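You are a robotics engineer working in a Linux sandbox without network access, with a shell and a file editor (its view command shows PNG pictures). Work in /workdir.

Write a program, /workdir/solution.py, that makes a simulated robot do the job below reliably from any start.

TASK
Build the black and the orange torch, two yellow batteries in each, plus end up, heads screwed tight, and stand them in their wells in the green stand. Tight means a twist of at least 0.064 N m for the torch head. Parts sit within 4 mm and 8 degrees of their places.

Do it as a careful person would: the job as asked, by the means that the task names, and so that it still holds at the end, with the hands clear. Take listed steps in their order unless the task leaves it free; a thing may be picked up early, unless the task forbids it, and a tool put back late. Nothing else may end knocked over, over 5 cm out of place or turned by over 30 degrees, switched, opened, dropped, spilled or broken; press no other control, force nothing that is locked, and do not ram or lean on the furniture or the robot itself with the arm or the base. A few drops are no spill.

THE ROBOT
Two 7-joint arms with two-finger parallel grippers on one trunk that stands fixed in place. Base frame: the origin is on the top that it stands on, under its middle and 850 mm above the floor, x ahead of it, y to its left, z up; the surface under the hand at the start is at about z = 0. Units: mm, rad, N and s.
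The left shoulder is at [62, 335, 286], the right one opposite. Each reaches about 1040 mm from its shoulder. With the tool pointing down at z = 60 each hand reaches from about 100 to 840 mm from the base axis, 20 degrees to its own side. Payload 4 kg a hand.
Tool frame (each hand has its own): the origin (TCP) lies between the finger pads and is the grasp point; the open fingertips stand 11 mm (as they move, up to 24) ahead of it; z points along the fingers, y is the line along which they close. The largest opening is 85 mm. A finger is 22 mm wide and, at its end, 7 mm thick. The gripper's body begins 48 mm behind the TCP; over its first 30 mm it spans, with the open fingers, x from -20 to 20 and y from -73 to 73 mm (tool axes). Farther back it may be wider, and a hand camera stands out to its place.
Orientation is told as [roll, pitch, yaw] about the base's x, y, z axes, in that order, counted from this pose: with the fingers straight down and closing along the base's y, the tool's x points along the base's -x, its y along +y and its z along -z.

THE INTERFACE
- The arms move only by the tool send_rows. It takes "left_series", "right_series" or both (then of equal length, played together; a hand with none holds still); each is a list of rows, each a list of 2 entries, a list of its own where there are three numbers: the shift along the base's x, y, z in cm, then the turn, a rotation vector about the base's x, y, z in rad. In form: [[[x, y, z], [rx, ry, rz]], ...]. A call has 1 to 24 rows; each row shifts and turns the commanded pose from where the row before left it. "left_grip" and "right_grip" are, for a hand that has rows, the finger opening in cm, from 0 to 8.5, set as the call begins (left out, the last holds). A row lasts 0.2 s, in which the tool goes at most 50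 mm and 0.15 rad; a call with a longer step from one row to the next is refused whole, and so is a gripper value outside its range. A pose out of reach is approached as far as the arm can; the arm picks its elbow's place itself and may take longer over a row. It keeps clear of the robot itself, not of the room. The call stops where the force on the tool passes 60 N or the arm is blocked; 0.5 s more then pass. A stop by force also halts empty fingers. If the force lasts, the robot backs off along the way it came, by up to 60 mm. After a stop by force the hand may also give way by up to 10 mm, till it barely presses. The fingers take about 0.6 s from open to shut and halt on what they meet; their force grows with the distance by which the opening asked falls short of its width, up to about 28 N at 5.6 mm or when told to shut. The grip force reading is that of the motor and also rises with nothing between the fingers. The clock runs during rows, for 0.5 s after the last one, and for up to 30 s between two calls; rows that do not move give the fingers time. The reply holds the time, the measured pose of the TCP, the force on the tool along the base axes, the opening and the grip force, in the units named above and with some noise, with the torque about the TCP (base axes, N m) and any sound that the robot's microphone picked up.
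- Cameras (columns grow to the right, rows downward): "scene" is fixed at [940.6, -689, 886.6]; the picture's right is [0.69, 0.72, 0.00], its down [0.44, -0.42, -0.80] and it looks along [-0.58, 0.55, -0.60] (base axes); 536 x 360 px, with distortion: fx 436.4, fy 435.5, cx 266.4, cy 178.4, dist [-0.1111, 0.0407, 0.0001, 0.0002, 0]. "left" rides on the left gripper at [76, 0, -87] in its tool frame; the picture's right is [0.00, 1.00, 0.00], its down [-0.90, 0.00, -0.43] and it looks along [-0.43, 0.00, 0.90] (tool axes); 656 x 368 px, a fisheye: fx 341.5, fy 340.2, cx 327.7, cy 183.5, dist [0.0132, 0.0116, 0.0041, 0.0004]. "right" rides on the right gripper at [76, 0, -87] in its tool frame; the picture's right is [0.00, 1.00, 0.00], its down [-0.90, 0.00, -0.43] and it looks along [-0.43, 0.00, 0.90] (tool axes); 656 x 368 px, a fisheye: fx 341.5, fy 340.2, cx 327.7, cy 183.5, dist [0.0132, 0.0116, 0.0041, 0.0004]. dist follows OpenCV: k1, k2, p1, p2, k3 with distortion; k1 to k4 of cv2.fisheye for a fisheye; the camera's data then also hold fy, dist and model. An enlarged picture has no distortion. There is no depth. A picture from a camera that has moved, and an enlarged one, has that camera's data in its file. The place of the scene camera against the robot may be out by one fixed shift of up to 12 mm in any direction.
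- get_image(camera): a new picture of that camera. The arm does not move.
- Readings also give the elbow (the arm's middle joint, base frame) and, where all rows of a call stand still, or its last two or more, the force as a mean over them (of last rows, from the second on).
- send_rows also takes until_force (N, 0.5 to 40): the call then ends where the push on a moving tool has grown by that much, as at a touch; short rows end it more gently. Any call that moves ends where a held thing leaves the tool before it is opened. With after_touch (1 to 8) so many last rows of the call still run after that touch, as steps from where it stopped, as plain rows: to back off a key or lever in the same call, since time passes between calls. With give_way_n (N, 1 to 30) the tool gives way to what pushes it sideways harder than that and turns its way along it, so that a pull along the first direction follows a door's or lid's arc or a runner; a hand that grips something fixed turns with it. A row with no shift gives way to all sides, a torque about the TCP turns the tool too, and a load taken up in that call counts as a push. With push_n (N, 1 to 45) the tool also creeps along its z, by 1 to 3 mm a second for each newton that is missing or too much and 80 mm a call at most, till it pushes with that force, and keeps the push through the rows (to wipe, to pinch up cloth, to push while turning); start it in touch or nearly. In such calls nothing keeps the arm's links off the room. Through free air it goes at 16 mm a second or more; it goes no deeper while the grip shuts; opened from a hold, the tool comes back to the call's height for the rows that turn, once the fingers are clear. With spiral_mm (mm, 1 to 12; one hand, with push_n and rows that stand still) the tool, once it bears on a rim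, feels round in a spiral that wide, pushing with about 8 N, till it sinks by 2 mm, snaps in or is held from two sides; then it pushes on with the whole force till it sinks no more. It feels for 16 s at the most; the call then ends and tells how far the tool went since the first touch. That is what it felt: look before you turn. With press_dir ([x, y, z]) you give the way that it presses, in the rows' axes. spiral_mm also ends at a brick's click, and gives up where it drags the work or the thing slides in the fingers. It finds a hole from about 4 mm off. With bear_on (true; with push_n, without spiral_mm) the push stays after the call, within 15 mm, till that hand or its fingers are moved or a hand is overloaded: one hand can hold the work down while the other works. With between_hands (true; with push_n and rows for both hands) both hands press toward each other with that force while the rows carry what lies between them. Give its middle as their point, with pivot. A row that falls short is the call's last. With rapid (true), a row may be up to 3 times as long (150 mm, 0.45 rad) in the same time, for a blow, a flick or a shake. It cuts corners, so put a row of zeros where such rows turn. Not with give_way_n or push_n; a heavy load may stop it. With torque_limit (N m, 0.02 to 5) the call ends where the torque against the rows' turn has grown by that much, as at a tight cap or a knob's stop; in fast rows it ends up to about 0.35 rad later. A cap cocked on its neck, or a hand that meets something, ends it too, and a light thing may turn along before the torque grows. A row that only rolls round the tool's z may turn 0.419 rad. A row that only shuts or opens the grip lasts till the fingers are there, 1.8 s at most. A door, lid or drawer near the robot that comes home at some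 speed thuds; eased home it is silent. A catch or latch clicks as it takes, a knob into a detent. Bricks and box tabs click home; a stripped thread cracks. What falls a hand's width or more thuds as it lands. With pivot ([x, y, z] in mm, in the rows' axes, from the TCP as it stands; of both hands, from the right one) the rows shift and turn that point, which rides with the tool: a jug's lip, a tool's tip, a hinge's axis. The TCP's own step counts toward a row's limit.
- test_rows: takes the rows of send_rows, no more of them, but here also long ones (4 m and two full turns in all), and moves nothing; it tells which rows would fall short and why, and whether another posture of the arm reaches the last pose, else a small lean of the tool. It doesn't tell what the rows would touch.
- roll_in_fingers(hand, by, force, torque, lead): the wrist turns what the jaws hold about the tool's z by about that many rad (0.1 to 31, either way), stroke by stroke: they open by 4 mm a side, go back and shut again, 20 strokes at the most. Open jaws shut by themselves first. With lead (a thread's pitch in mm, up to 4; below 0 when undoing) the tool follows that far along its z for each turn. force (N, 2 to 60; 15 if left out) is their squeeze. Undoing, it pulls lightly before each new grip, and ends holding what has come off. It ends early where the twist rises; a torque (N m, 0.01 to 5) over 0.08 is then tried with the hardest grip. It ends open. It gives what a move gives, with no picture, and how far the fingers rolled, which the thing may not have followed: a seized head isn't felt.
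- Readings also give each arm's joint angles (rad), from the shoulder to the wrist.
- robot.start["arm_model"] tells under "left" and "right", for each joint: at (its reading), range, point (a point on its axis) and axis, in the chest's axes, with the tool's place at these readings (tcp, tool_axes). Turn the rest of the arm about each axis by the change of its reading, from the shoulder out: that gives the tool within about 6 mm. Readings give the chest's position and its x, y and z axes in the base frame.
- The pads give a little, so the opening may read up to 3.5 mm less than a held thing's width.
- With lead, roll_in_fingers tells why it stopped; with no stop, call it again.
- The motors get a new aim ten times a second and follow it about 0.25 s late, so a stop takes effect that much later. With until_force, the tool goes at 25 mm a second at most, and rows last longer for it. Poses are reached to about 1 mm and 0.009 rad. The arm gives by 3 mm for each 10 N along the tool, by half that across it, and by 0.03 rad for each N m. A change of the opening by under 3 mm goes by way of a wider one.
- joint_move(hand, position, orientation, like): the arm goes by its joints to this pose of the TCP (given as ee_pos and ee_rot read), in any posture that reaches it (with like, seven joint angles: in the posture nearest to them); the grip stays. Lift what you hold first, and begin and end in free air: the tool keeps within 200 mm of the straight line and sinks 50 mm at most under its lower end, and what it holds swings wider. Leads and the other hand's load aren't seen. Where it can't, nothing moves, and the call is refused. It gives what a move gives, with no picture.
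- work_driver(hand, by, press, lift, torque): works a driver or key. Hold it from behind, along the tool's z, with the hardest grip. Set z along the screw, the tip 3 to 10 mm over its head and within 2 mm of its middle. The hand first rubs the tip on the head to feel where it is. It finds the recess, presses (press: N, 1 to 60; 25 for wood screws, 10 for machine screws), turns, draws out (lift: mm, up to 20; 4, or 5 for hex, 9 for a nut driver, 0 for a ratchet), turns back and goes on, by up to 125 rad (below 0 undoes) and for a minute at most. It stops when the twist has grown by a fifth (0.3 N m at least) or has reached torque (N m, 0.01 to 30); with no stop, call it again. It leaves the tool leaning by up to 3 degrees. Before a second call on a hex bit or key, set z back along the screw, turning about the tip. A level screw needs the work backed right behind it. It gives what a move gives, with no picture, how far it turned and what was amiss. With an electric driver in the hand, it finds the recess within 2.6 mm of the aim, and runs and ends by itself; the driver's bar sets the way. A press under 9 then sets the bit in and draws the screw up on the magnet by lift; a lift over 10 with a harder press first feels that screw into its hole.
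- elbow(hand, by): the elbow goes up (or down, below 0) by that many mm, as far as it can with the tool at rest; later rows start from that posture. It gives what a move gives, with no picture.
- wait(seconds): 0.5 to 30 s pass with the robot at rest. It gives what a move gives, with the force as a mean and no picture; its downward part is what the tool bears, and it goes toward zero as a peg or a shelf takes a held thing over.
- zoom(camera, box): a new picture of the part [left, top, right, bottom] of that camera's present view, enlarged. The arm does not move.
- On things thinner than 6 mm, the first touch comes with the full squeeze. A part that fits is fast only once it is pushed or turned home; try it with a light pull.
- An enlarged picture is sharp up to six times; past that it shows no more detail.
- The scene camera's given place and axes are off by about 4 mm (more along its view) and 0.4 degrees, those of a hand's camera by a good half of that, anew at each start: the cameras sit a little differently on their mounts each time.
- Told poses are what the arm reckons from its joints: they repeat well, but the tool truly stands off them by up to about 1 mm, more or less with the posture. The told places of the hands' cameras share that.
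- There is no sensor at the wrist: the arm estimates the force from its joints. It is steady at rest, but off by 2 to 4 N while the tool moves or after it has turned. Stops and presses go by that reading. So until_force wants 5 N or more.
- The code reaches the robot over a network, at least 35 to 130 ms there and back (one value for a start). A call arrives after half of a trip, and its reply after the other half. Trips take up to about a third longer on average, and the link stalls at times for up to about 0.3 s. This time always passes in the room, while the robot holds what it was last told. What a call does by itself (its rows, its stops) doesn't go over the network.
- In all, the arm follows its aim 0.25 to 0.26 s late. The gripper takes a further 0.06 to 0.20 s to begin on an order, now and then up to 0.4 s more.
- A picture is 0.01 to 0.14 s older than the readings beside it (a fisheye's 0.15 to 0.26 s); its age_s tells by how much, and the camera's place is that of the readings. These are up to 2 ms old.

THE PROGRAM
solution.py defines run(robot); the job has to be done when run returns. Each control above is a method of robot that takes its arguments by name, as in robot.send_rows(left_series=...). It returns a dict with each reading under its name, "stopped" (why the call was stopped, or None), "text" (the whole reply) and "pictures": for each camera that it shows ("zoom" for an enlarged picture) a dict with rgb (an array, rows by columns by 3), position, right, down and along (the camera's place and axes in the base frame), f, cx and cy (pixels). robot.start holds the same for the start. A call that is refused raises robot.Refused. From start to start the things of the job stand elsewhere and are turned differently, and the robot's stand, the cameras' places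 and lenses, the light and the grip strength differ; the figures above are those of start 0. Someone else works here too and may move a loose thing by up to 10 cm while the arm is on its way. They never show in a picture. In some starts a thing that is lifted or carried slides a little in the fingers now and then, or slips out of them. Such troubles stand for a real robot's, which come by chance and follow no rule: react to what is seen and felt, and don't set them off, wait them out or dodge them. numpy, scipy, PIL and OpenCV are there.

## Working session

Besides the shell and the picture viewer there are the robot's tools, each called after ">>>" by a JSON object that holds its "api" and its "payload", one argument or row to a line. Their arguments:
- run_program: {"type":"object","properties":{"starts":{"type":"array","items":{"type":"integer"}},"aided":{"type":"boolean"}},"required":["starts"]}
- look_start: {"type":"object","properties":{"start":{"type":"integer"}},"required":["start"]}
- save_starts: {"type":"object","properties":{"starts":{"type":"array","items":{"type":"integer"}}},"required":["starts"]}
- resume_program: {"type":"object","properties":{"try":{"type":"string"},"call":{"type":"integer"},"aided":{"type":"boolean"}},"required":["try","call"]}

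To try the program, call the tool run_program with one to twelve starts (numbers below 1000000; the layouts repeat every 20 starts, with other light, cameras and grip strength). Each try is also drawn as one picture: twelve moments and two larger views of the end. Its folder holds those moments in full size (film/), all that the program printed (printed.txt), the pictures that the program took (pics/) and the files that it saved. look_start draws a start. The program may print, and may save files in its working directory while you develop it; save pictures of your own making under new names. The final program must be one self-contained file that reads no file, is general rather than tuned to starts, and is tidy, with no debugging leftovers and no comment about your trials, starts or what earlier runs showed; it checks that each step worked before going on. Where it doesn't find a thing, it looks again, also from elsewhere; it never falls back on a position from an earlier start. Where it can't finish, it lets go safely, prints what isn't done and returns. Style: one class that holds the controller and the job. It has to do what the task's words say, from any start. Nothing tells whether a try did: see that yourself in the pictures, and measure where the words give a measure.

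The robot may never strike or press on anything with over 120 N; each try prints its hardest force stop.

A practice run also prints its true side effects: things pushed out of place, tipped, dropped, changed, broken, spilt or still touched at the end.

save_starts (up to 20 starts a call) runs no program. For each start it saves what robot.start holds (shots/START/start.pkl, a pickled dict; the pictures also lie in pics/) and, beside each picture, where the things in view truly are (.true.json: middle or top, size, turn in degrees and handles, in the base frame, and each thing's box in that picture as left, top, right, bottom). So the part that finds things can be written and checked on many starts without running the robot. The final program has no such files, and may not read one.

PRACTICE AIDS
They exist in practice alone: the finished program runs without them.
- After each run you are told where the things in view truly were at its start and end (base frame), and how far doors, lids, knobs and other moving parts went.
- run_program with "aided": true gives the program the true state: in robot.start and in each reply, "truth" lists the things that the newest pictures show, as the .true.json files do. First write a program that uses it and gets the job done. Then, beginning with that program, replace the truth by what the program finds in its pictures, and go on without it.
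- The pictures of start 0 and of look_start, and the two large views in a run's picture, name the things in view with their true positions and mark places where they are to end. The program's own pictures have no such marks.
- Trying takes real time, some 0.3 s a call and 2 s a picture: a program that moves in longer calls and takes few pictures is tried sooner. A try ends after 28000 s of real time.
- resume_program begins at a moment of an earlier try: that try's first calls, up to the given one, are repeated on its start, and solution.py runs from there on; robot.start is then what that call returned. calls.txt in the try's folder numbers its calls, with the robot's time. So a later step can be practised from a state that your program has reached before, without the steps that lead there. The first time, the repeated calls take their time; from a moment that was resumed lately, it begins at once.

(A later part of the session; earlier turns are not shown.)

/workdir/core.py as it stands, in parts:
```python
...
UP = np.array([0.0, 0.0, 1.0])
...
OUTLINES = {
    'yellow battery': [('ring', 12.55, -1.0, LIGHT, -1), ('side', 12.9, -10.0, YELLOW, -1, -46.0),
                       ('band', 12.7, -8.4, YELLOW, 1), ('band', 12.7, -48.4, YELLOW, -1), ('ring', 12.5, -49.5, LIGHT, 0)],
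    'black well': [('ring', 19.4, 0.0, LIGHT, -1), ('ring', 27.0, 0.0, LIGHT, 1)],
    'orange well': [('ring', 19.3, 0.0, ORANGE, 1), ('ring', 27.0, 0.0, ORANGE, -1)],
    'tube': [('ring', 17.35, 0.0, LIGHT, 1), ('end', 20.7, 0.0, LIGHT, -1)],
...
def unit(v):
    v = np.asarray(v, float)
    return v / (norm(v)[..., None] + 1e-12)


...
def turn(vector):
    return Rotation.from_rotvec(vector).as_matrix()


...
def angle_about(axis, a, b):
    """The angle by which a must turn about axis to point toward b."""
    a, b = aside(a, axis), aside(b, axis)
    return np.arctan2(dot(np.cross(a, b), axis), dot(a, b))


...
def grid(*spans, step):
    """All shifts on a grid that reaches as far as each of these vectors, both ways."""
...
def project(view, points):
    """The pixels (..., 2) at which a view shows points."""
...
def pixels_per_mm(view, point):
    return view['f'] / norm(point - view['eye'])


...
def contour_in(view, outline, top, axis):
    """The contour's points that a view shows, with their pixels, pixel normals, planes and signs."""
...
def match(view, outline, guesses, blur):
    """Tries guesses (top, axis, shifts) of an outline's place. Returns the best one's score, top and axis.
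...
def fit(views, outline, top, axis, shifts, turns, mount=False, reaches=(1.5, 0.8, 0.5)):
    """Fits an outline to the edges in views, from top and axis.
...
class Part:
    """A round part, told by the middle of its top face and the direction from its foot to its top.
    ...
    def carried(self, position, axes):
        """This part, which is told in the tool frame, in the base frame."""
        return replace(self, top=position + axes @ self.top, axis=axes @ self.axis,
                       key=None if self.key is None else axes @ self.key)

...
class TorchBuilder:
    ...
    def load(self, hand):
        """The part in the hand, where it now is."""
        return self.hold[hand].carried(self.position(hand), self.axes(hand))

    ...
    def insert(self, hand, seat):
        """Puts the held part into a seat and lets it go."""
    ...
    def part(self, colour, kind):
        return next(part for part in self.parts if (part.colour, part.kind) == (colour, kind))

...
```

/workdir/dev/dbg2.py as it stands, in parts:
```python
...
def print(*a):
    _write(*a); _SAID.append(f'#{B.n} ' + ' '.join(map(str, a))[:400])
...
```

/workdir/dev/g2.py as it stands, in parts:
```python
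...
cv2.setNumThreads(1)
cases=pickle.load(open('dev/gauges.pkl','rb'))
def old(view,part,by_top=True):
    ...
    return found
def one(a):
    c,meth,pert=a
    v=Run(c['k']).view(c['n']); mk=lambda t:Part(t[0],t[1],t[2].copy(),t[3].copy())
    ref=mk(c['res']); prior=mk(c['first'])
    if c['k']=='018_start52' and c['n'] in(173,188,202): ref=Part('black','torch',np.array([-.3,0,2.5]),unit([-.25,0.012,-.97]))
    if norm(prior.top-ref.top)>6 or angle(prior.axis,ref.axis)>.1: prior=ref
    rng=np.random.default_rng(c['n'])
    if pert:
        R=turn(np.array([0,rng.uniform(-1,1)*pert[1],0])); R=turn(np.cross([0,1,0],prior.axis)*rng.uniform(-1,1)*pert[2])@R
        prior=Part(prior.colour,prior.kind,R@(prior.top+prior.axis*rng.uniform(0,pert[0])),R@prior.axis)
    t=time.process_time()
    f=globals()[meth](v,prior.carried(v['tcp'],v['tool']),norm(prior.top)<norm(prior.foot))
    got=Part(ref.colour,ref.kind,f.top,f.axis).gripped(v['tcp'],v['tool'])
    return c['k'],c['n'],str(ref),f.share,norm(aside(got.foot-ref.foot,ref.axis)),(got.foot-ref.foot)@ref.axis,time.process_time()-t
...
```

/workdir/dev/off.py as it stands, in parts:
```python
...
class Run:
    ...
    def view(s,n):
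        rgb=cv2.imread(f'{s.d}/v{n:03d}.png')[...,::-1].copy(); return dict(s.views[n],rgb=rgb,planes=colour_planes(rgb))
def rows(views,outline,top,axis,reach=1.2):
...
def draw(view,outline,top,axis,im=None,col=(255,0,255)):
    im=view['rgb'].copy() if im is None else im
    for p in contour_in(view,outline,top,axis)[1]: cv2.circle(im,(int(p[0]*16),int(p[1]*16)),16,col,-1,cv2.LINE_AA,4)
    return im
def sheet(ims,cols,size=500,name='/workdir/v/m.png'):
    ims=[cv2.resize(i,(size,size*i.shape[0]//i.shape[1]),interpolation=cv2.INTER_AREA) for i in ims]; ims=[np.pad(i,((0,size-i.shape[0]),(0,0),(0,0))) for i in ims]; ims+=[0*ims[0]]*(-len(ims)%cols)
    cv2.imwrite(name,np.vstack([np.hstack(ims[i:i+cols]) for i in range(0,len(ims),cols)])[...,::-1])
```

```bash
cd /workdir && cat > dev/g3.py <<'E'
import sys,pickle,time; sys.path.insert(0,'dev')
from off import *
cases=pickle.load(open('dev/gauges.pkl','rb'))
ims=[]
for c in cases:
    if c['res'][:2]==('black','torch'):
        v=Run(c['k']).view(c['n']); p=Part(*c['res'])
        if c['k']=='018_start52' and c['n'] in(173,188,202): p=Part('black','torch',np.array([-.3,0,2.5]),unit([-.25,0.012,-.97]))
        p=p.carried(v['tcp'],v['tool'])
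        im=np.clip(255*(v['rgb']/255.)**.55,0,255).astype(np.uint8)
        im=draw(v,OUTLINES['black torch'],p.top,p.axis,im); cv2.putText(im,f"{c['k'][2:]} {c['n']}",(5,35),0,1.1,(255,0,0),3); ims.append(im)
        print(c['k'],c['n'],rows([v],OUTLINES['black torch'],p.top,p.axis))
sheet(ims[:20],5,380)
E
python3 dev/g3.py
```

```text
017_start52 169 near18.7@-0.1: n37 -0.89 ±0.31 s0.25 | ring18.75@-1.2: n49 -0.05 ±0.10 s0.35 | end21.2@0.0: n43 -0.78 ±0.31 s0.29 | side21.6@-8.0: n2 -0.73 ±0.05 s0.22 | side16.4@-45.0: n80 +0.06 ±0.73 s0.11 | end16.3@-142.0: n31 -0.26 ±0.10 s0.36
017_start53 160 near18.7@-0.1: n37 -0.19 ±0.30 s0.11 | ring18.75@-1.2: n49 -0.09 ±0.10 s0.29 | end21.2@0.0: n42 -0.90 ±0.30 s0.28 | side21.6@-8.0: n0  | side16.4@-45.0: n80 -0.19 ±0.40 s0.10 | end16.3@-142.0: n31 +0.12 ±0.10 s0.28
017_start54 161 near18.7@-0.1: n37 -0.10 ±0.34 s0.23 | ring18.75@-1.2: n49 -0.10 ±0.17 s0.32 | end21.2@0.0: n39 +0.07 ±0.17 s0.29 | side21.6@-8.0: n10 -0.02 ±0.04 s0.26 | side16.4@-45.0: n80 +0.15 ±0.25 s0.40 | end16.3@-142.0: n30 -0.02 ±0.25 s0.24
017_start55 214 near18.7@-0.1: n37 -0.51 ±0.43 s0.19 | ring18.75@-1.2: n49 -0.17 ±0.09 s0.36 | end21.2@0.0: n42 +0.14 ±0.22 s0.31 | side21.6@-8.0: n2 +0.22 ±0.30 s0.31 | side16.4@-45.0: n80 +0.05 ±0.22 s0.19 | end16.3@-142.0: n30 +0.18 ±0.09 s0.17
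017_start56 166 near18.7@-0.1: n37 -0.09 ±0.09 s0.31 | ring18.75@-1.2: n49 -0.09 ±0.09 s0.29 | end21.2@0.0: n42 -0.01 ±0.09 s0.31 | side21.6@-8.0: n10 -0.18 ±0.09 s0.24 | side16.4@-45.0: n80 +0.16 ±0.26 s0.18 | end16.3@-142.0: n30 +0.25 ±0.17 s0.47
017_start58 160 near18.7@-0.1: n37 -0.08 ±0.13 s0.05 | ring18.75@-1.2: n53 +0.05 ±0.07 s0.22 | end21.2@0.0: n45 -0.01 ±0.13 s0.37 | side21.6@-8.0: n12 +0.42 ±0.17 s0.34 | side16.4@-45.0: n80 +0.25 ±0.59 s0.27 | end16.3@-142.0: n27 -0.01 ±0.26 s0.35
017_start59 164 near18.7@-0.1: n37 -0.08 ±0.33 s0.06 | ring18.75@-1.2: n51 -0.01 ±0.07 s0.23 | end21.2@0.0: n45 -0.08 ±0.07 s0.38 | side21.6@-8.0: n14 +0.38 ±0.07 s0.45 | side16.4@-45.0: n80 +0.32 ±0.53 s0.33 | end16.3@-142.0: n27 +0.38 ±0.46 s0.44
017_start61 152 near18.7@-0.1: n37 -0.10 ±0.08 s0.18 | ring18.75@-1.2: n49 -0.01 ±0.08 s0.29 | end21.2@0.0: n42 +0.07 ±0.08 s0.27 | side21.6@-8.0: n2 +0.33 ±0.17 s0.28 | side16.4@-45.0: n80 -0.01 ±0.17 s0.37 | end16.3@-142.0: n30 -0.06 ±0.13 s0.22
017_start64 162 near18.7@-0.1: n37 -0.07 ±0.07 s0.18 | ring18.75@-1.2: n53 -0.00 ±0.07 s0.27 | end21.2@0.0: n46 -0.07 ±0.10 s0.35 | side21.6@-8.0: n12 +0.36 ±0.07 s0.39 | side16.4@-45.0: n80 +0.26 ±0.47 s0.30 | end16.3@-142.0: n27 +0.33 ±0.13 s0.41
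017_start65 155 near18.7@-0.1: n37 -0.54 ±0.26 s0.04 | ring18.75@-1.2: n51 -0.02 ±0.07 s0.22 | end21.2@0.0: n45 -0.02 ±0.13 s0.35 | side21.6@-8.0: n14 +0.15 ±0.10 s0.42 | side16.4@-45.0: n80 +0.05 ±0.20 s0.34 | end16.3@-142.0: n27 +0.05 ±0.13 s0.42
018_start52 173 near18.7@-0.1: n37 +0.05 ±0.83 s0.24 | ring18.75@-1.2: n49 -0.78 ±0.21 s0.32 | end21.2@0.0: n43 -0.47 ±0.10 s0.24 | side21.6@-8.0: n1 -0.16 ±0.00 s0.60 | side16.4@-45.0: n80 -0.16 ±0.36 s0.06 | end16.3@-142.0: n31 -0.37 ±0.73 s0.28
018_start52 188 near18.7@-0.1: n37 +0.62 ±0.58 s0.15 | ring18.75@-1.2: n49 -0.54 ±0.08 s0.34 | end21.2@0.0: n43 -0.37 ±0.25 s0.38 | side21.6@-8.0: n1 -0.29 ±0.00 s0.34 | side16.4@-45.0: n80 -0.04 ±0.66 s0.17 | end16.3@-142.0: n13 -0.54 ±0.66 s0.11
018_start52 202 near18.7@-0.1: n37 +0.04 ±0.48 s0.34 | ring18.75@-1.2: n49 -0.53 ±0.10 s0.37 | end21.2@0.0: n43 -0.34 ±0.29 s0.40 | side21.6@-8.0: n1 -0.34 ±0.00 s0.36 | side16.4@-45.0: n80 -0.20 ±0.72 s0.29 | end16.3@-142.0: n31 -0.15 ±0.57 s0.32
018_start52 220 near18.7@-0.1: n37 -0.11 ±0.34 s0.09 | ring18.75@-1.2: n49 -0.19 ±0.17 s0.31 | end21.2@0.0: n42 +0.06 ±0.21 s0.39 | side21.6@-8.0: n1 +0.99 ±0.00 s0.28 | side16.4@-45.0: n80 +0.15 ±0.25 s0.25 | end16.3@-142.0: n30 +0.15 ±0.29 s0.18
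018_start55 185 near18.7@-0.1: n37 -0.18 ±0.09 s0.20 | ring18.75@-1.2: n49 -0.18 ±0.09 s0.33 | end21.2@0.0: n42 -0.01 ±0.09 s0.31 | side21.6@-8.0: n1 +0.25 ±0.00 s0.28 | side16.4@-45.0: n80 +0.25 ±0.51 s0.29 | end16.3@-142.0: n30 +0.25 ±0.26 s0.21
018_start60 217 near18.7@-0.1: n37 -0.09 ±0.09 s0.18 | ring18.75@-1.2: n49 -0.01 ±0.17 s0.28 | end21.2@0.0: n41 +0.08 ±0.09 s0.25 | side21.6@-8.0: n1 -0.52 ±0.00 s0.12 | side16.4@-45.0: n80 +0.08 ±0.26 s0.30 | end16.3@-142.0: n30 -0.18 ±0.04 s0.15
018_start63 208 near18.7@-0.1: n37 -0.08 ±0.07 s0.06 | ring18.75@-1.2: n53 +0.05 ±0.07 s0.21 | end21.2@0.0: n46 -0.02 ±0.00 s0.41 | side21.6@-8.0: n12 +0.25 ±0.13 s0.33 | side16.4@-45.0: n78 +0.05 ±0.26 s0.30 | end16.3@-142.0: n26 -0.08 ±0.13 s0.41
018_start64 166 near18.7@-0.1: n37 -0.16 ±0.10 s0.22 | ring18.75@-1.2: n49 -0.16 ±0.10 s0.30 | end21.2@0.0: n42 -0.16 ±0.73 s0.25 | side21.6@-8.0: n4 +0.20 ±0.16 s0.28 | side16.4@-45.0: n80 -0.27 ±0.52 s0.11 | end16.3@-142.0: n31 +0.25 ±0.10 s0.27
018_start66 191 near18.7@-0.1: n37 -0.11 ±0.17 s0.20 | ring18.75@-1.2: n49 -0.03 ±0.08 s0.32 | end21.2@0.0: n41 -0.03 ±0.08 s0.28 | side21.6@-8.0: n10 +0.35 ±0.04 s0.21 | side16.4@-45.0: n80 +0.06 ±0.17 s0.27 | end16.3@-142.0: n30 +0.06 ±0.08 s0.17
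018_start67 172 near18.7@-0.1: n37 -0.05 ±0.08 s0.19 | ring18.75@-1.2: n49 +0.04 ±0.08 s0.30 | end21.2@0.0: n43 +0.04 ±0.16 s0.26 | side21.6@-8.0: n11 +0.28 ±0.25 s0.20 | side16.4@-45.0: n80 -0.05 ±0.08 s0.32 | end16.3@-142.0: n30 -0.21 ±0.08 s0.18
018_start68 159 near18.7@-0.1: n37 -0.07 ±0.08 s0.26 | ring18.75@-1.2: n49 -0.07 ±0.08 s0.30 | end21.2@0.0: n41 +0.01 ±0.16 s0.29 | side21.6@-8.0: n2 +0.46 ±0.04 s0.27 | side16.4@-45.0: n80 +0.18 ±0.24 s0.17 | end16.3@-142.0: n30 +0.13 ±0.20 s0.42
018_start69 177 near18.7@-0.1: n37 -0.11 ±0.08 s0.20 | ring18.75@-1.2: n49 -0.11 ±0.08 s0.29 | end21.2@0.0: n42 -0.02 ±0.08 s0.24 | side21.6@-8.0: n10 -0.19 ±0.08 s0.27 | side16.4@-45.0: n80 +0.06 ±0.08 s0.26 | end16.3@-142.0: n30 +0.23 ±0.08 s0.21
018_start70 177 near18.7@-0.1: n37 -0.05 ±0.16 s0.17 | ring18.75@-1.2: n49 -0.05 ±0.08 s0.33 | end21.2@0.0: n43 +0.03 ±0.08 s0.29 | side21.6@-8.0: n10 +0.27 ±0.08 s0.21 | side16.4@-45.0: n80 +0.11 ±0.25 s0.30 | end16.3@-142.0: n30 +0.07 ±0.12 s0.21
```

View /workdir/v/m.png

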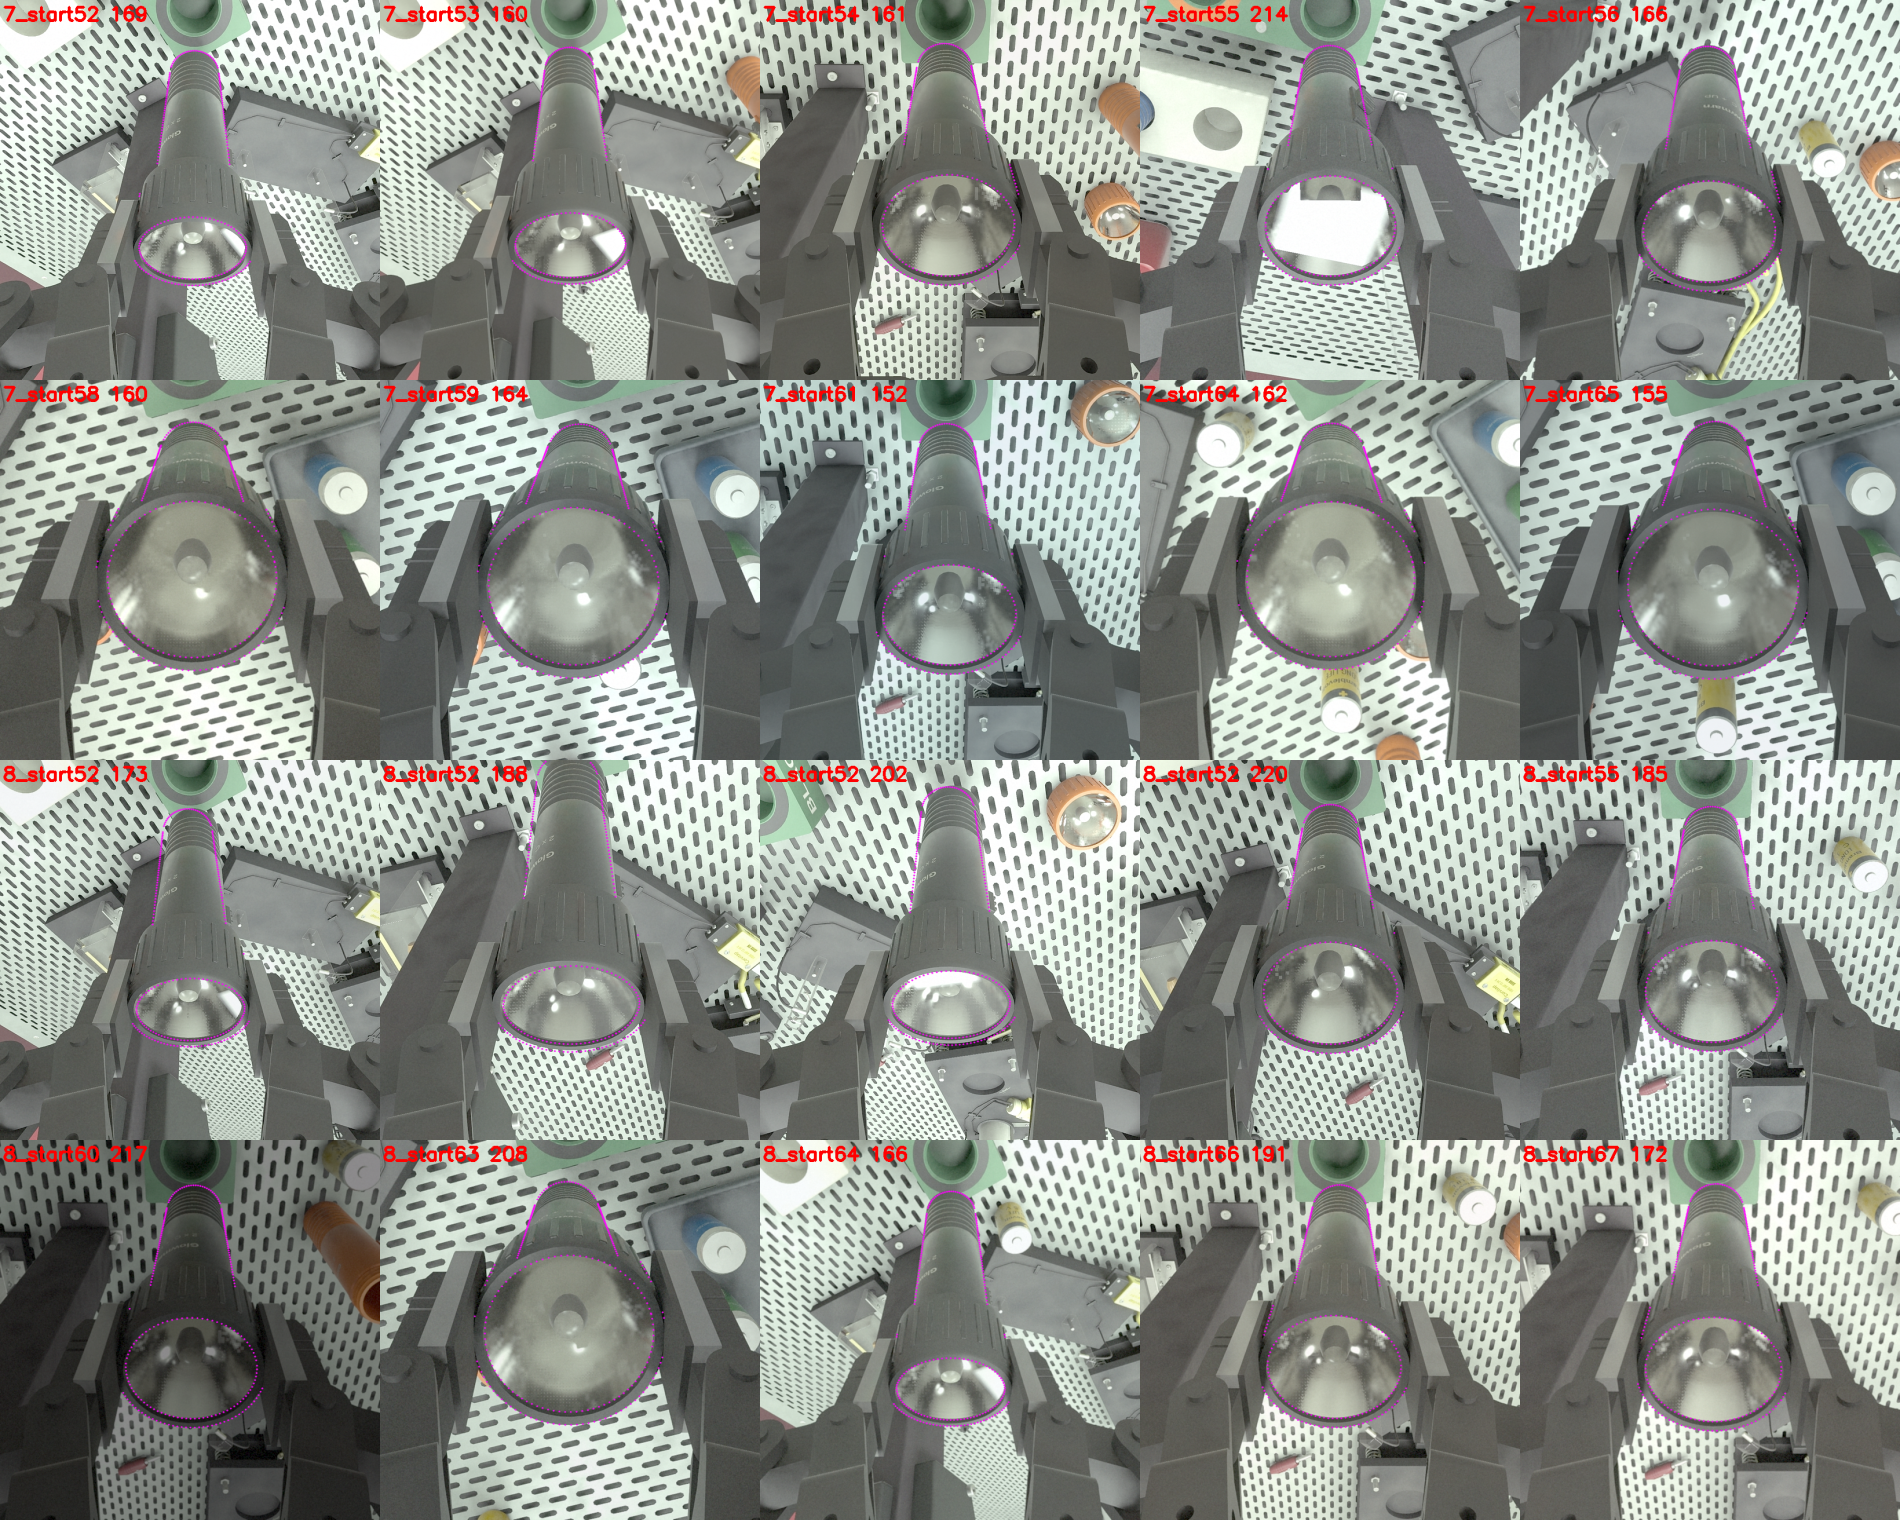

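```bash
cd /workdir && cat > dev/g4.py <<'E'
import sys,pickle,time; sys.path.insert(0,'dev')
from off import *
cases=pickle.load(open('dev/gauges.pkl','rb'))
ims=[]
for c in cases:
    if c['res'][1] in('torch','head') and c['first'][3][0]<-.2 and len(ims)<12:
        v=Run(c['k']).view(c['n']); p=Part(*c['res'])
        if c['k']=='018_start52' and c['n'] in(173,188,202): p=Part('black','torch',np.array([-.3,0,2.0]),unit([-.255,-0.012,-.97]))
        p=p.carried(v['tcp'],v['tool'])
        im=np.clip(255*(v['rgb']/255.)**.55,0,255).astype(np.uint8)
        o=OUTLINES[str(p)]
        x,y=project(v,p.top); s=28*pixels_per_mm(v,p.top)
        M=np.array([[300/s,0,300-x*300/s],[0,300/s,300-y*300/s]])
        big=cv2.warpAffine(im,M,(600,600),flags=cv2.INTER_CUBIC)
        for q in contour_in(v,o,p.top,p.axis)[1]:
            q=M@np.r_[q,1]; cv2.circle(big,(int(q[0]*16),int(q[1]*16)),20,(255,0,255),-1,cv2.LINE_AA,4)
        cv2.putText(big,f"{c['k'][2:]} {c['n']} {c['first'][3][0]:.2f}",(5,35),0,1.,(255,0,0),2); ims.append(big)
        print(c['k'],c['n'],str(p),rows([v],o,p.top,p.axis)[:200])
sheet(ims,4,480)
E
python3 dev/g4.py
```

```text
017_start52 169 black torch near18.7@-0.1: n37 -0.89 ±0.31 s0.25 | ring18.75@-1.2: n49 -0.05 ±0.10 s0.35 | end21.2@0.0: n43 -0.78 ±0.31 s0.29 | side21.6@-8.0: n2 -0.73 ±0.05 s0.22 | side16.4@-45.0: n80 +0.06 ±0.73 s0.11 | end16.
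017_start53 160 black torch near18.7@-0.1: n37 -0.19 ±0.30 s0.11 | ring18.75@-1.2: n49 -0.09 ±0.10 s0.29 | end21.2@0.0: n42 -0.90 ±0.30 s0.28 | side21.6@-8.0: n0  | side16.4@-45.0: n80 -0.19 ±0.40 s0.10 | end16.3@-142.0: n31 +0.
017_start53 302 orange torch near18.7@-0.1: n37 -0.02 ±0.12 s0.13 | ring18.75@-1.2: n47 +0.10 ±0.24 s0.10 | end21.2@0.0: n43 -0.02 ±0.24 s0.03 | side21.6@-8.0: n15 +0.57 ±0.12 s0.17 | side16.4@-45.0: n80 -0.02 ±0.24 s0.15 | end16
017_start58 290 orange torch near18.7@-0.1: n37 -0.03 ±0.12 s0.12 | ring18.75@-1.2: n47 +0.08 ±0.12 s0.13 | end21.2@0.0: n41 -0.27 ±0.12 s0.04 | side21.6@-8.0: n13 +0.43 ±0.12 s0.17 | side16.4@-45.0: n80 -0.03 ±0.06 s0.16 | end16
017_start59 251 orange head near18.7@-0.1: n37 -0.07 ±0.07 s0.15 | ring18.75@-1.2: n49 -0.22 ±0.07 s0.11 | end21.2@0.0: n43 +0.14 ±0.14 s0.20 | side21.6@-8.0: n1 +0.35 ±0.00 s0.15 | end20.7@-30.0: n38 -0.04 ±0.11 s0.19 | ring17.
017_start64 301 orange head near18.7@-0.1: n37 -0.03 ±0.07 s0.13 | ring18.75@-1.2: n49 -0.10 ±0.07 s0.11 | end21.2@0.0: n42 +0.01 ±0.11 s0.17 | side21.6@-8.0: n2 -0.07 ±0.11 s0.19 | end20.7@-30.0: n38 -0.03 ±0.15 s0.19 | ring17.
017_start65 251 orange head near18.7@-0.1: n37 -0.06 ±0.14 s0.10 | ring18.75@-1.2: n49 -0.20 ±0.07 s0.10 | end21.2@0.0: n42 +0.09 ±0.21 s0.16 | side21.6@-8.0: n0  | end20.7@-30.0: n38 -0.06 ±0.14 s0.20 | ring17.0@-30.0: n0  | ri
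018_start52 173 black torch near18.7@-0.1: n37 +0.25 ±0.62 s0.24 | ring18.75@-1.2: n47 -0.99 ±0.21 s0.26 | end21.2@0.0: n43 -0.27 ±0.31 s0.24 | side21.6@-8.0: n1 +0.46 ±0.00 s0.26 | side16.4@-45.0: n80 -0.06 ±0.57 s0.12 | end16.
018_start52 188 black torch near18.7@-0.1: n37 +0.04 ±0.58 s0.14 | ring18.75@-1.2: n47 -0.79 ±0.25 s0.33 | end21.2@0.0: n43 -0.38 ±0.33 s0.38 | side21.6@-8.0: n1 +0.45 ±0.00 s0.27 | side16.4@-45.0: n80 +0.04 ±0.33 s0.25 | end16.
018_start52 202 black torch near18.7@-0.1: n37 +0.23 ±0.38 s0.33 | ring18.75@-1.2: n47 -0.91 ±0.29 s0.37 | end21.2@0.0: n43 -0.34 ±0.38 s0.39 | side21.6@-8.0: n1 +0.42 ±0.00 s0.32 | side16.4@-45.0: n80 +0.23 ±0.48 s0.32 | end16.
018_start52 360 orange torch near18.7@-0.1: n37 -0.06 ±0.11 s0.13 | ring18.75@-1.2: n47 +0.05 ±0.00 s0.12 | end21.2@0.0: n43 -0.40 ±0.11 s0.03 | side21.6@-8.0: n14 +0.39 ±0.23 s0.16 | side16.4@-45.0: n80 +0.05 ±0.11 s0.14 | end16
018_start63 297 orange head near18.7@-0.1: n37 +0.05 ±0.07 s0.15 | ring18.75@-1.2: n49 -0.17 ±0.15 s0.11 | end21.2@0.0: n43 +0.13 ±0.07 s0.19 | side21.6@-8.0: n1 -0.09 ±0.00 s0.18 | end20.7@-30.0: n38 -0.02 ±0.15 s0.18 | ring17.
```

View /workdir/v/m.png

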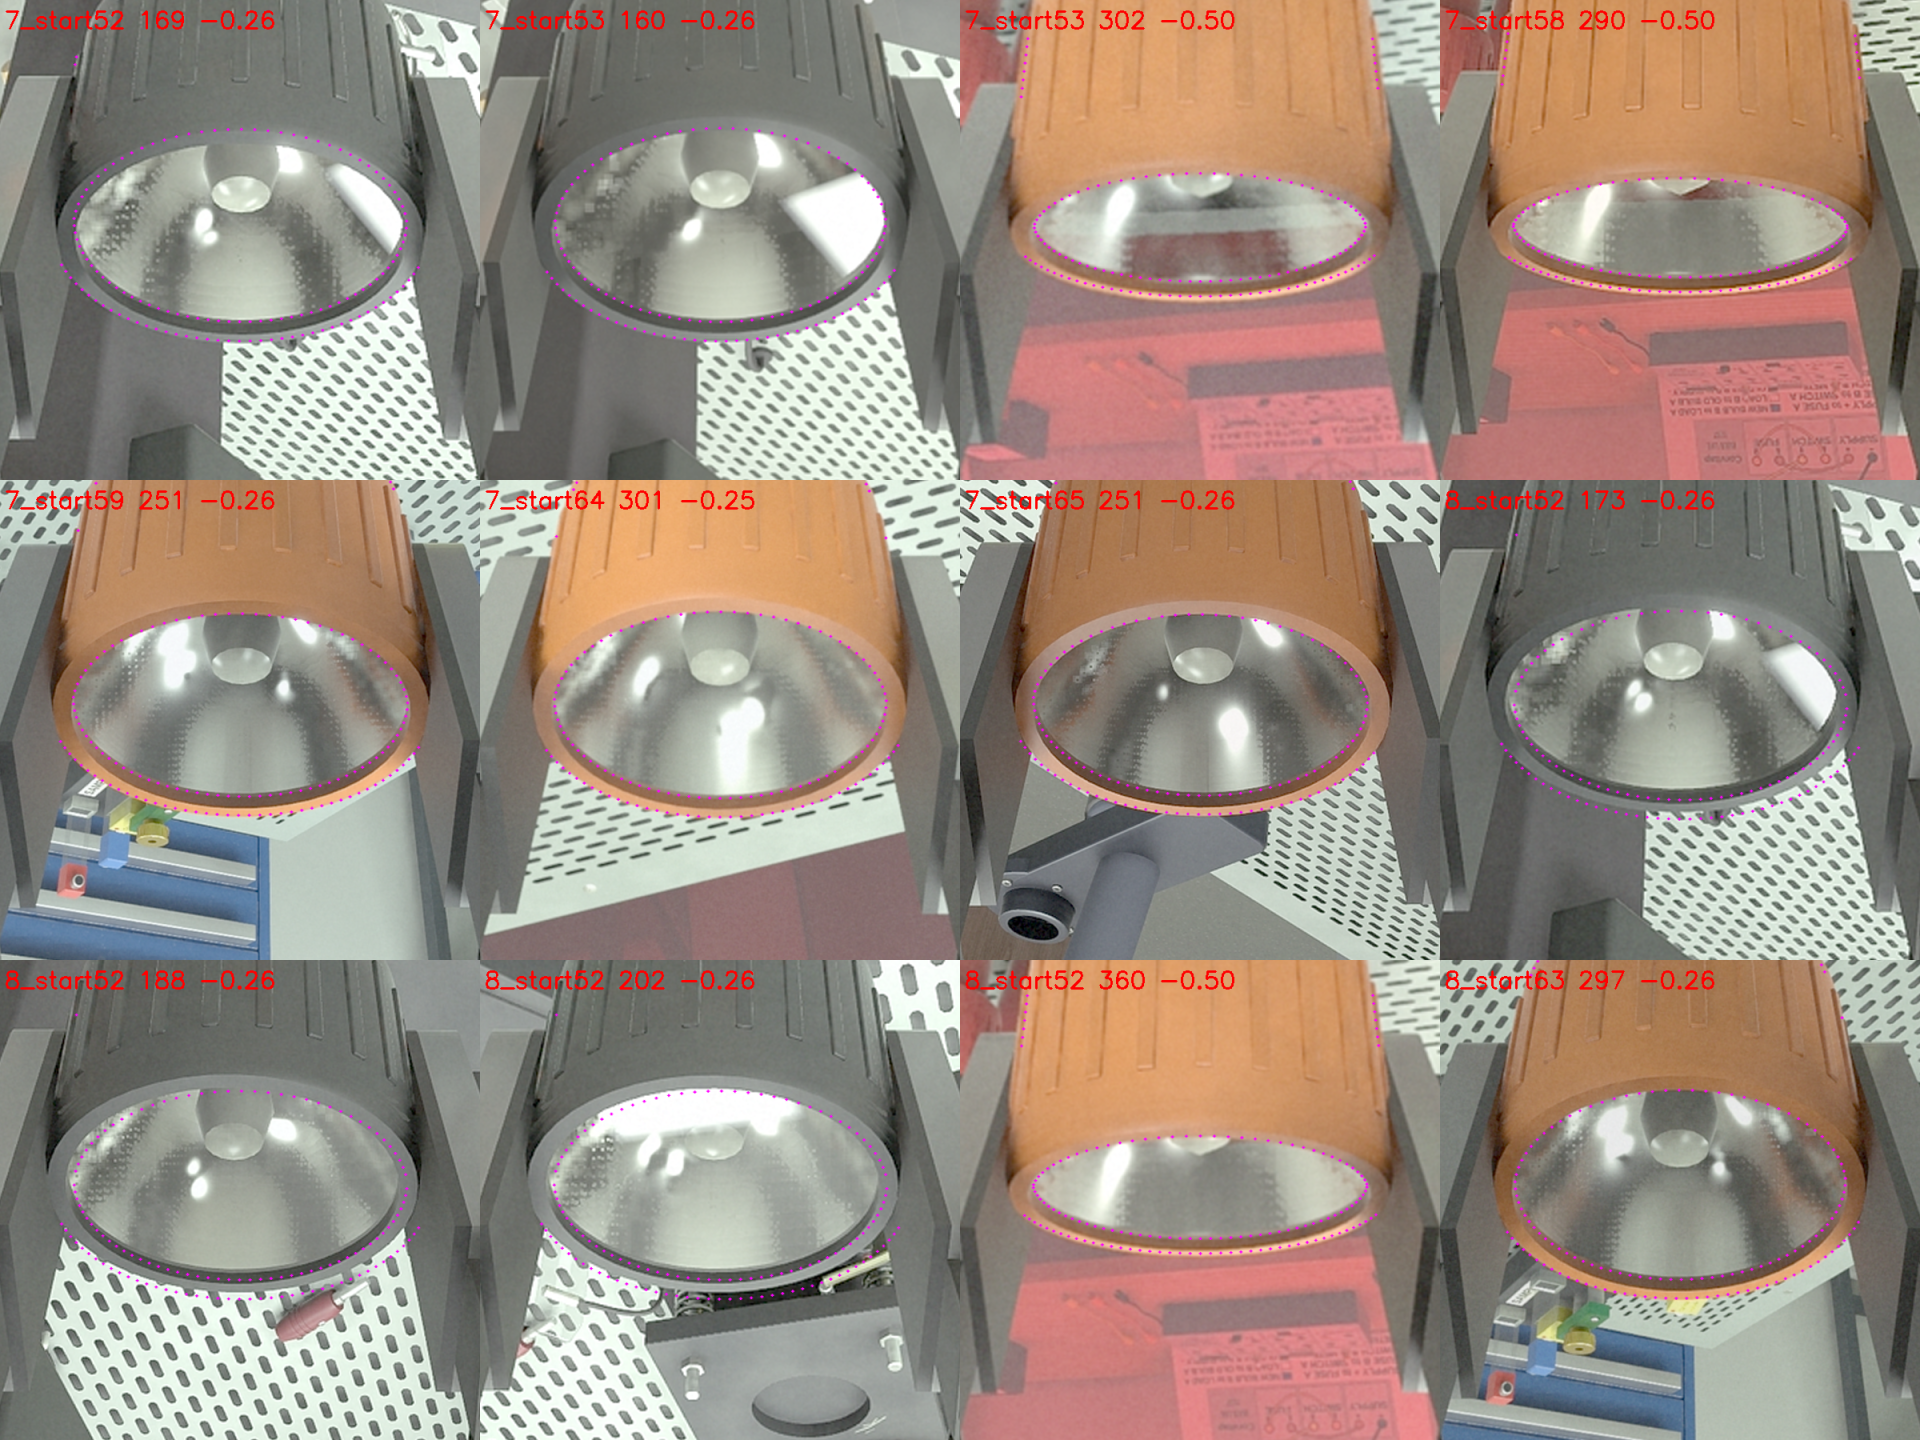

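```bash
cd /workdir && python3 - <<'E'
import re
s=open('dev/g2.py').read()
s=s.replace("ref=Part('black','torch',np.array([-.3,0,2.5]),unit([-.25,0.012,-.97]))","ref=Part('black','torch',np.array([-.6,-.6,1.6]),unit([-.265,-0.022,-.97]))")
s=s.replace("def one(a):",'''def mk(blur,lean,acc,both):
  def g(view,part,by_top=True):
    pivot,closing=view['tcp'],view['tool'][:,1]
    outline, side = OUTLINES[str(part)], np.cross(closing, part.axis)
    sag = angle_about(closing, part.axis, UP) * by_top
    freedom=np.array([2*side,0.5*closing,4*part.axis]),np.array([0.03*closing,lean*side])
    def attempt(turns,shifts,b):
        guesses=[(pivot + r @ (part.top - pivot), r @ part.axis, shifts) for r in turn(turns)]
        return fit([view],outline,*match(view,outline,guesses,b)[1:],*freedom)
    found=fit([view],outline,part.top,part.axis,*freedom,reaches=(3.0,1.5,.8,.5)) if both else None
    if not both or found.share<0.85:
        f=attempt(grid(0.03*closing,0.03*side,step=1.2/part.length),grid(2.2*side,.8*closing,3.1*part.axis,step=.7),blur)
        found=f if found is None or f.share>found.share else found
    if found.share<0.7:
        slid=attempt(grid((0.45+abs(sag)/2)*closing,step=2/part.length)+sag/2*closing,grid(9*side,20*part.axis,step=1.0),1.0)
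        if slid.share>max(acc,found.share+0.1): found=slid
    return found
  return g
a1=mk(.7,.01,.7,False); a2=mk(.7,.01,.7,True); a3=mk(.5,.01,.7,False); a4=mk(.5,.01,.7,True)
def one(a):''').replace('Pool(4)','Pool(2)')
open('dev/g2.py','w').write(s)
E
OMP_NUM_THREADS=1 timeout 570 python3 dev/g2.py a1,a2,a3 "[None,(6,.1,.015)]"
```

```text
a1 None bad 8 median err 0.32 share 0.93 cpu 0.1 max 1.0
    017_start52 169 black torch 0.61 2.1 -1.6
    017_start53 160 black torch 0.58 4.6 -2.0
    017_start59 164 black torch 0.76 1.0 4.2
    018_start52 173 black torch 0.61 7.9 -2.3
    018_start52 188 black torch 0.78 3.1 -1.0
    018_start52 202 black torch 0.85 2.1 -2.1
    018_start63 208 black torch 0.80 0.4 3.7
    018_start64 166 black torch 0.63 6.4 0.3
a2 None bad 3 median err 0.24 share 0.93 cpu 0.1 max 1.0
    018_start52 173 black torch 0.61 7.9 -2.3
    018_start52 188 black torch 0.81 3.1 -1.0
    018_start52 202 black torch 0.85 2.1 -2.1
a3 None bad 7 median err 0.29 share 0.93 cpu 0.1 max 0.9
    017_start52 169 black torch 0.61 2.1 -1.6
    017_start59 164 black torch 0.75 1.0 4.3
    018_start52 173 black torch 0.64 4.3 -2.5
    018_start52 188 black torch 0.81 2.5 -0.8
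    018_start52 202 black torch 0.84 2.1 -2.2
    018_start63 208 black torch 0.79 0.4 3.8
    018_start64 166 black torch 0.72 28.0 5.9
a1 (6, 0.1, 0.015) bad 16 median err 0.33 share 0.92 cpu 0.2 max 1.2
    017_start53 160 black torch 0.66 4.4 0.8
    017_start54 215 yellow battery 0.76 2.3 1.1
    017_start55 214 black torch 0.77 7.6 1.2
    017_start59 164 black torch 0.77 8.0 2.3
    017_start61 176 orange barrel 0.72 6.1 1.1
    017_start64 332 orange torch 0.71 3.5 -0.2
    018_start52 173 black torch 0.67 8.4 -2.0
    018_start52 188 black torch 0.81 2.9 -0.9
    018_start52 202 black torch 0.86 2.3 -2.2
    018_start52 360 orange torch 0.71 3.8 6.4
    018_start63 208 black torch 0.72 7.8 1.5
    018_start64 166 black torch 0.45 18.2 3.8
    018_start67 101 yellow battery 0.76 3.1 1.5
    018_start67 172 black torch 0.82 3.9 1.8
a2 (6, 0.1, 0.015) bad 13 median err 0.32 share 0.92 cpu 0.1 max 1.2
    017_start54 215 yellow battery 0.76 2.3 1.1
    017_start55 214 black torch 0.77 7.6 1.2
    017_start59 164 black torch 0.77 8.0 2.3
    017_start61 176 orange barrel 0.83 2.4 -0.1
    018_start52 173 black torch 0.67 8.4 -2.0
    018_start52 188 black torch 0.81 2.9 -0.9
    018_start52 202 black torch 0.86 2.3 -2.2
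    018_start52 360 orange torch 0.73 3.7 6.4
    018_start63 208 black torch 0.72 7.8 1.5
    018_start64 166 black torch 0.51 2.1 4.2
    018_start67 101 yellow battery 0.76 3.1 1.5
    018_start67 172 black torch 0.82 3.9 1.8
    018_start68 124 black head 0.87 2.5 1.8
a3 (6, 0.1, 0.015) bad 17 median err 0.32 share 0.92 cpu 0.2 max 1.2
    017_start52 169 black torch 0.59 5.9 1.7
    017_start53 160 black torch 0.66 4.4 0.8
    017_start55 214 black torch 0.75 11.3 0.6
    017_start59 164 black torch 0.77 8.0 2.3
    017_start61 176 orange barrel 0.72 6.1 1.1
    018_start52 173 black torch 0.67 8.4 -2.0
    018_start52 188 black torch 0.81 2.9 -0.9
    018_start52 202 black torch 0.86 2.3 -2.2
    018_start52 360 orange torch 0.71 3.8 6.4
    018_start60 112 yellow battery 0.74 2.2 1.1
    018_start63 208 black torch 0.72 7.8 1.5
    018_start64 166 black torch 0.55 12.3 2.0
    018_start67 172 black torch 0.82 3.9 1.8
    018_start67 196 orange barrel 0.76 2.3 3.3
```

```bash
cd /workdir && python3 - <<'E'
s=open('dev/g2.py').read()
s=s.replace("def one(a):",'''def mk2(lean,acc,piv,sh,reaches):
  def g(view,part,by_top=True):
    pivot,closing=view['tcp'],view['tool'][:,1]
    outline, side = OUTLINES[str(part)], np.cross(closing, part.axis)
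    sag = angle_about(closing, part.axis, UP) * by_top
    freedom=np.array([side,sh*closing,4*part.axis]),np.array([piv*closing,lean*side])
    found=fit([view],outline,part.top,part.axis,*freedom,reaches=reaches)
    if found.share<0.7:
        guesses=[(pivot + r @ (part.top - pivot), r @ part.axis, grid(9*side,20*part.axis,step=1.0)) for r in turn(grid((0.45+abs(sag)/2)*closing,step=2/part.length)+sag/2*closing)]
        slid=fit([view],outline,*match(view,outline,guesses,1.0)[1:],freedom[0]*[[4],[1],[1]],2*freedom[1])
        if slid.share>max(acc,found.share+0.1): found=slid
    return found
  return g
b1=mk2(.01,.72,.03,.5,(3.,1.5,.8,.5)); b2=mk2(.02,.72,.02,.5,(4.,2.5,1.5,.8,.5)); b3=mk2(.01,.72,.015,.5,(3.,2.,1.5,.8,.5))
def one(a):''')
open('dev/g2.py','w').write(s)
E
OMP_NUM_THREADS=1 timeout 570 python3 dev/g2.py b1,b2,b3 "[None,(6,.1,.015)]"
```

```text
b1 None bad 3 median err 0.24 share 0.93 cpu 0.0 max 0.7
    018_start52 173 black torch 0.55 2.2 -1.6
    018_start52 188 black torch 0.81 3.2 -1.1
    018_start52 202 black torch 0.83 2.1 -2.0
b2 None bad 3 median err 0.26 share 0.93 cpu 0.0 max 0.7
    018_start52 173 black torch 0.54 2.1 -1.4
    018_start52 188 black torch 0.81 3.0 -1.1
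    018_start52 202 black torch 0.82 2.0 -1.9
b3 None bad 3 median err 0.26 share 0.93 cpu 0.0 max 0.7
    018_start52 173 black torch 0.62 2.2 -1.9
    018_start52 188 black torch 0.80 2.8 -1.1
    018_start52 202 black torch 0.85 2.1 -2.0
b1 (6, 0.1, 0.015) bad 11 median err 0.28 share 0.92 cpu 0.1 max 0.9
    017_start55 214 black torch 0.60 12.6 1.7
    017_start56 66 yellow battery 0.75 2.5 1.1
    017_start58 86 yellow battery 0.74 1.3 -3.0
    017_start59 164 black torch 0.77 0.9 3.6
    017_start59 186 orange barrel 0.74 0.9 4.3
    018_start52 173 black torch 0.45 10.3 1.5
    018_start52 188 black torch 0.81 3.1 -0.9
    018_start52 202 black torch 0.85 2.3 -2.2
    018_start52 360 orange torch 0.71 3.7 6.5
    018_start63 208 black torch 0.70 7.9 1.8
    018_start64 166 black torch 0.54 2.2 4.1
b2 (6, 0.1, 0.015) bad 17 median err 0.33 share 0.92 cpu 0.1 max 0.9
    017_start54 295 orange torch 0.81 2.5 -0.1
    017_start55 142 yellow battery 0.72 3.6 -0.6
    017_start55 214 black torch 0.55 12.7 2.0
    017_start58 65 yellow battery 0.79 2.8 -0.8
    017_start58 126 black head 0.83 2.3 -1.5
    017_start59 164 black torch 0.75 8.0 2.0
    017_start61 152 black torch 0.77 4.2 1.4
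    018_start52 173 black torch 0.67 12.0 -2.3
    018_start52 188 black torch 0.80 3.0 -0.9
    018_start52 202 black torch 0.84 2.2 -2.2
    018_start52 360 orange torch 0.75 3.8 6.5
    018_start55 326 orange torch 0.70 8.3 -0.8
    018_start60 217 black torch 0.72 4.1 1.1
    018_start63 208 black torch 0.83 0.5 3.6
b3 (6, 0.1, 0.015) bad 19 median err 0.40 share 0.91 cpu 0.2 max 0.9
    017_start55 214 black torch 0.55 12.6 2.1
    017_start55 343 orange torch 0.72 5.2 1.3
    017_start56 166 black torch 0.71 8.3 2.3
    017_start58 65 yellow battery 0.71 3.4 -0.9
    017_start58 86 yellow battery 0.74 2.1 -5.4
    017_start58 126 black head 0.72 2.9 -1.8
    017_start59 164 black torch 0.77 0.9 3.7
    017_start61 152 black torch 0.76 4.4 1.4
    018_start52 173 black torch 0.45 10.5 1.2
    018_start52 188 black torch 0.80 2.8 -0.9
    018_start52 202 black torch 0.85 2.3 -2.2
    018_start52 360 orange torch 0.68 4.6 6.6
    018_start55 185 black torch 0.70 3.8 0.3
    018_start60 348 orange torch 0.70 5.3 -0.8
```

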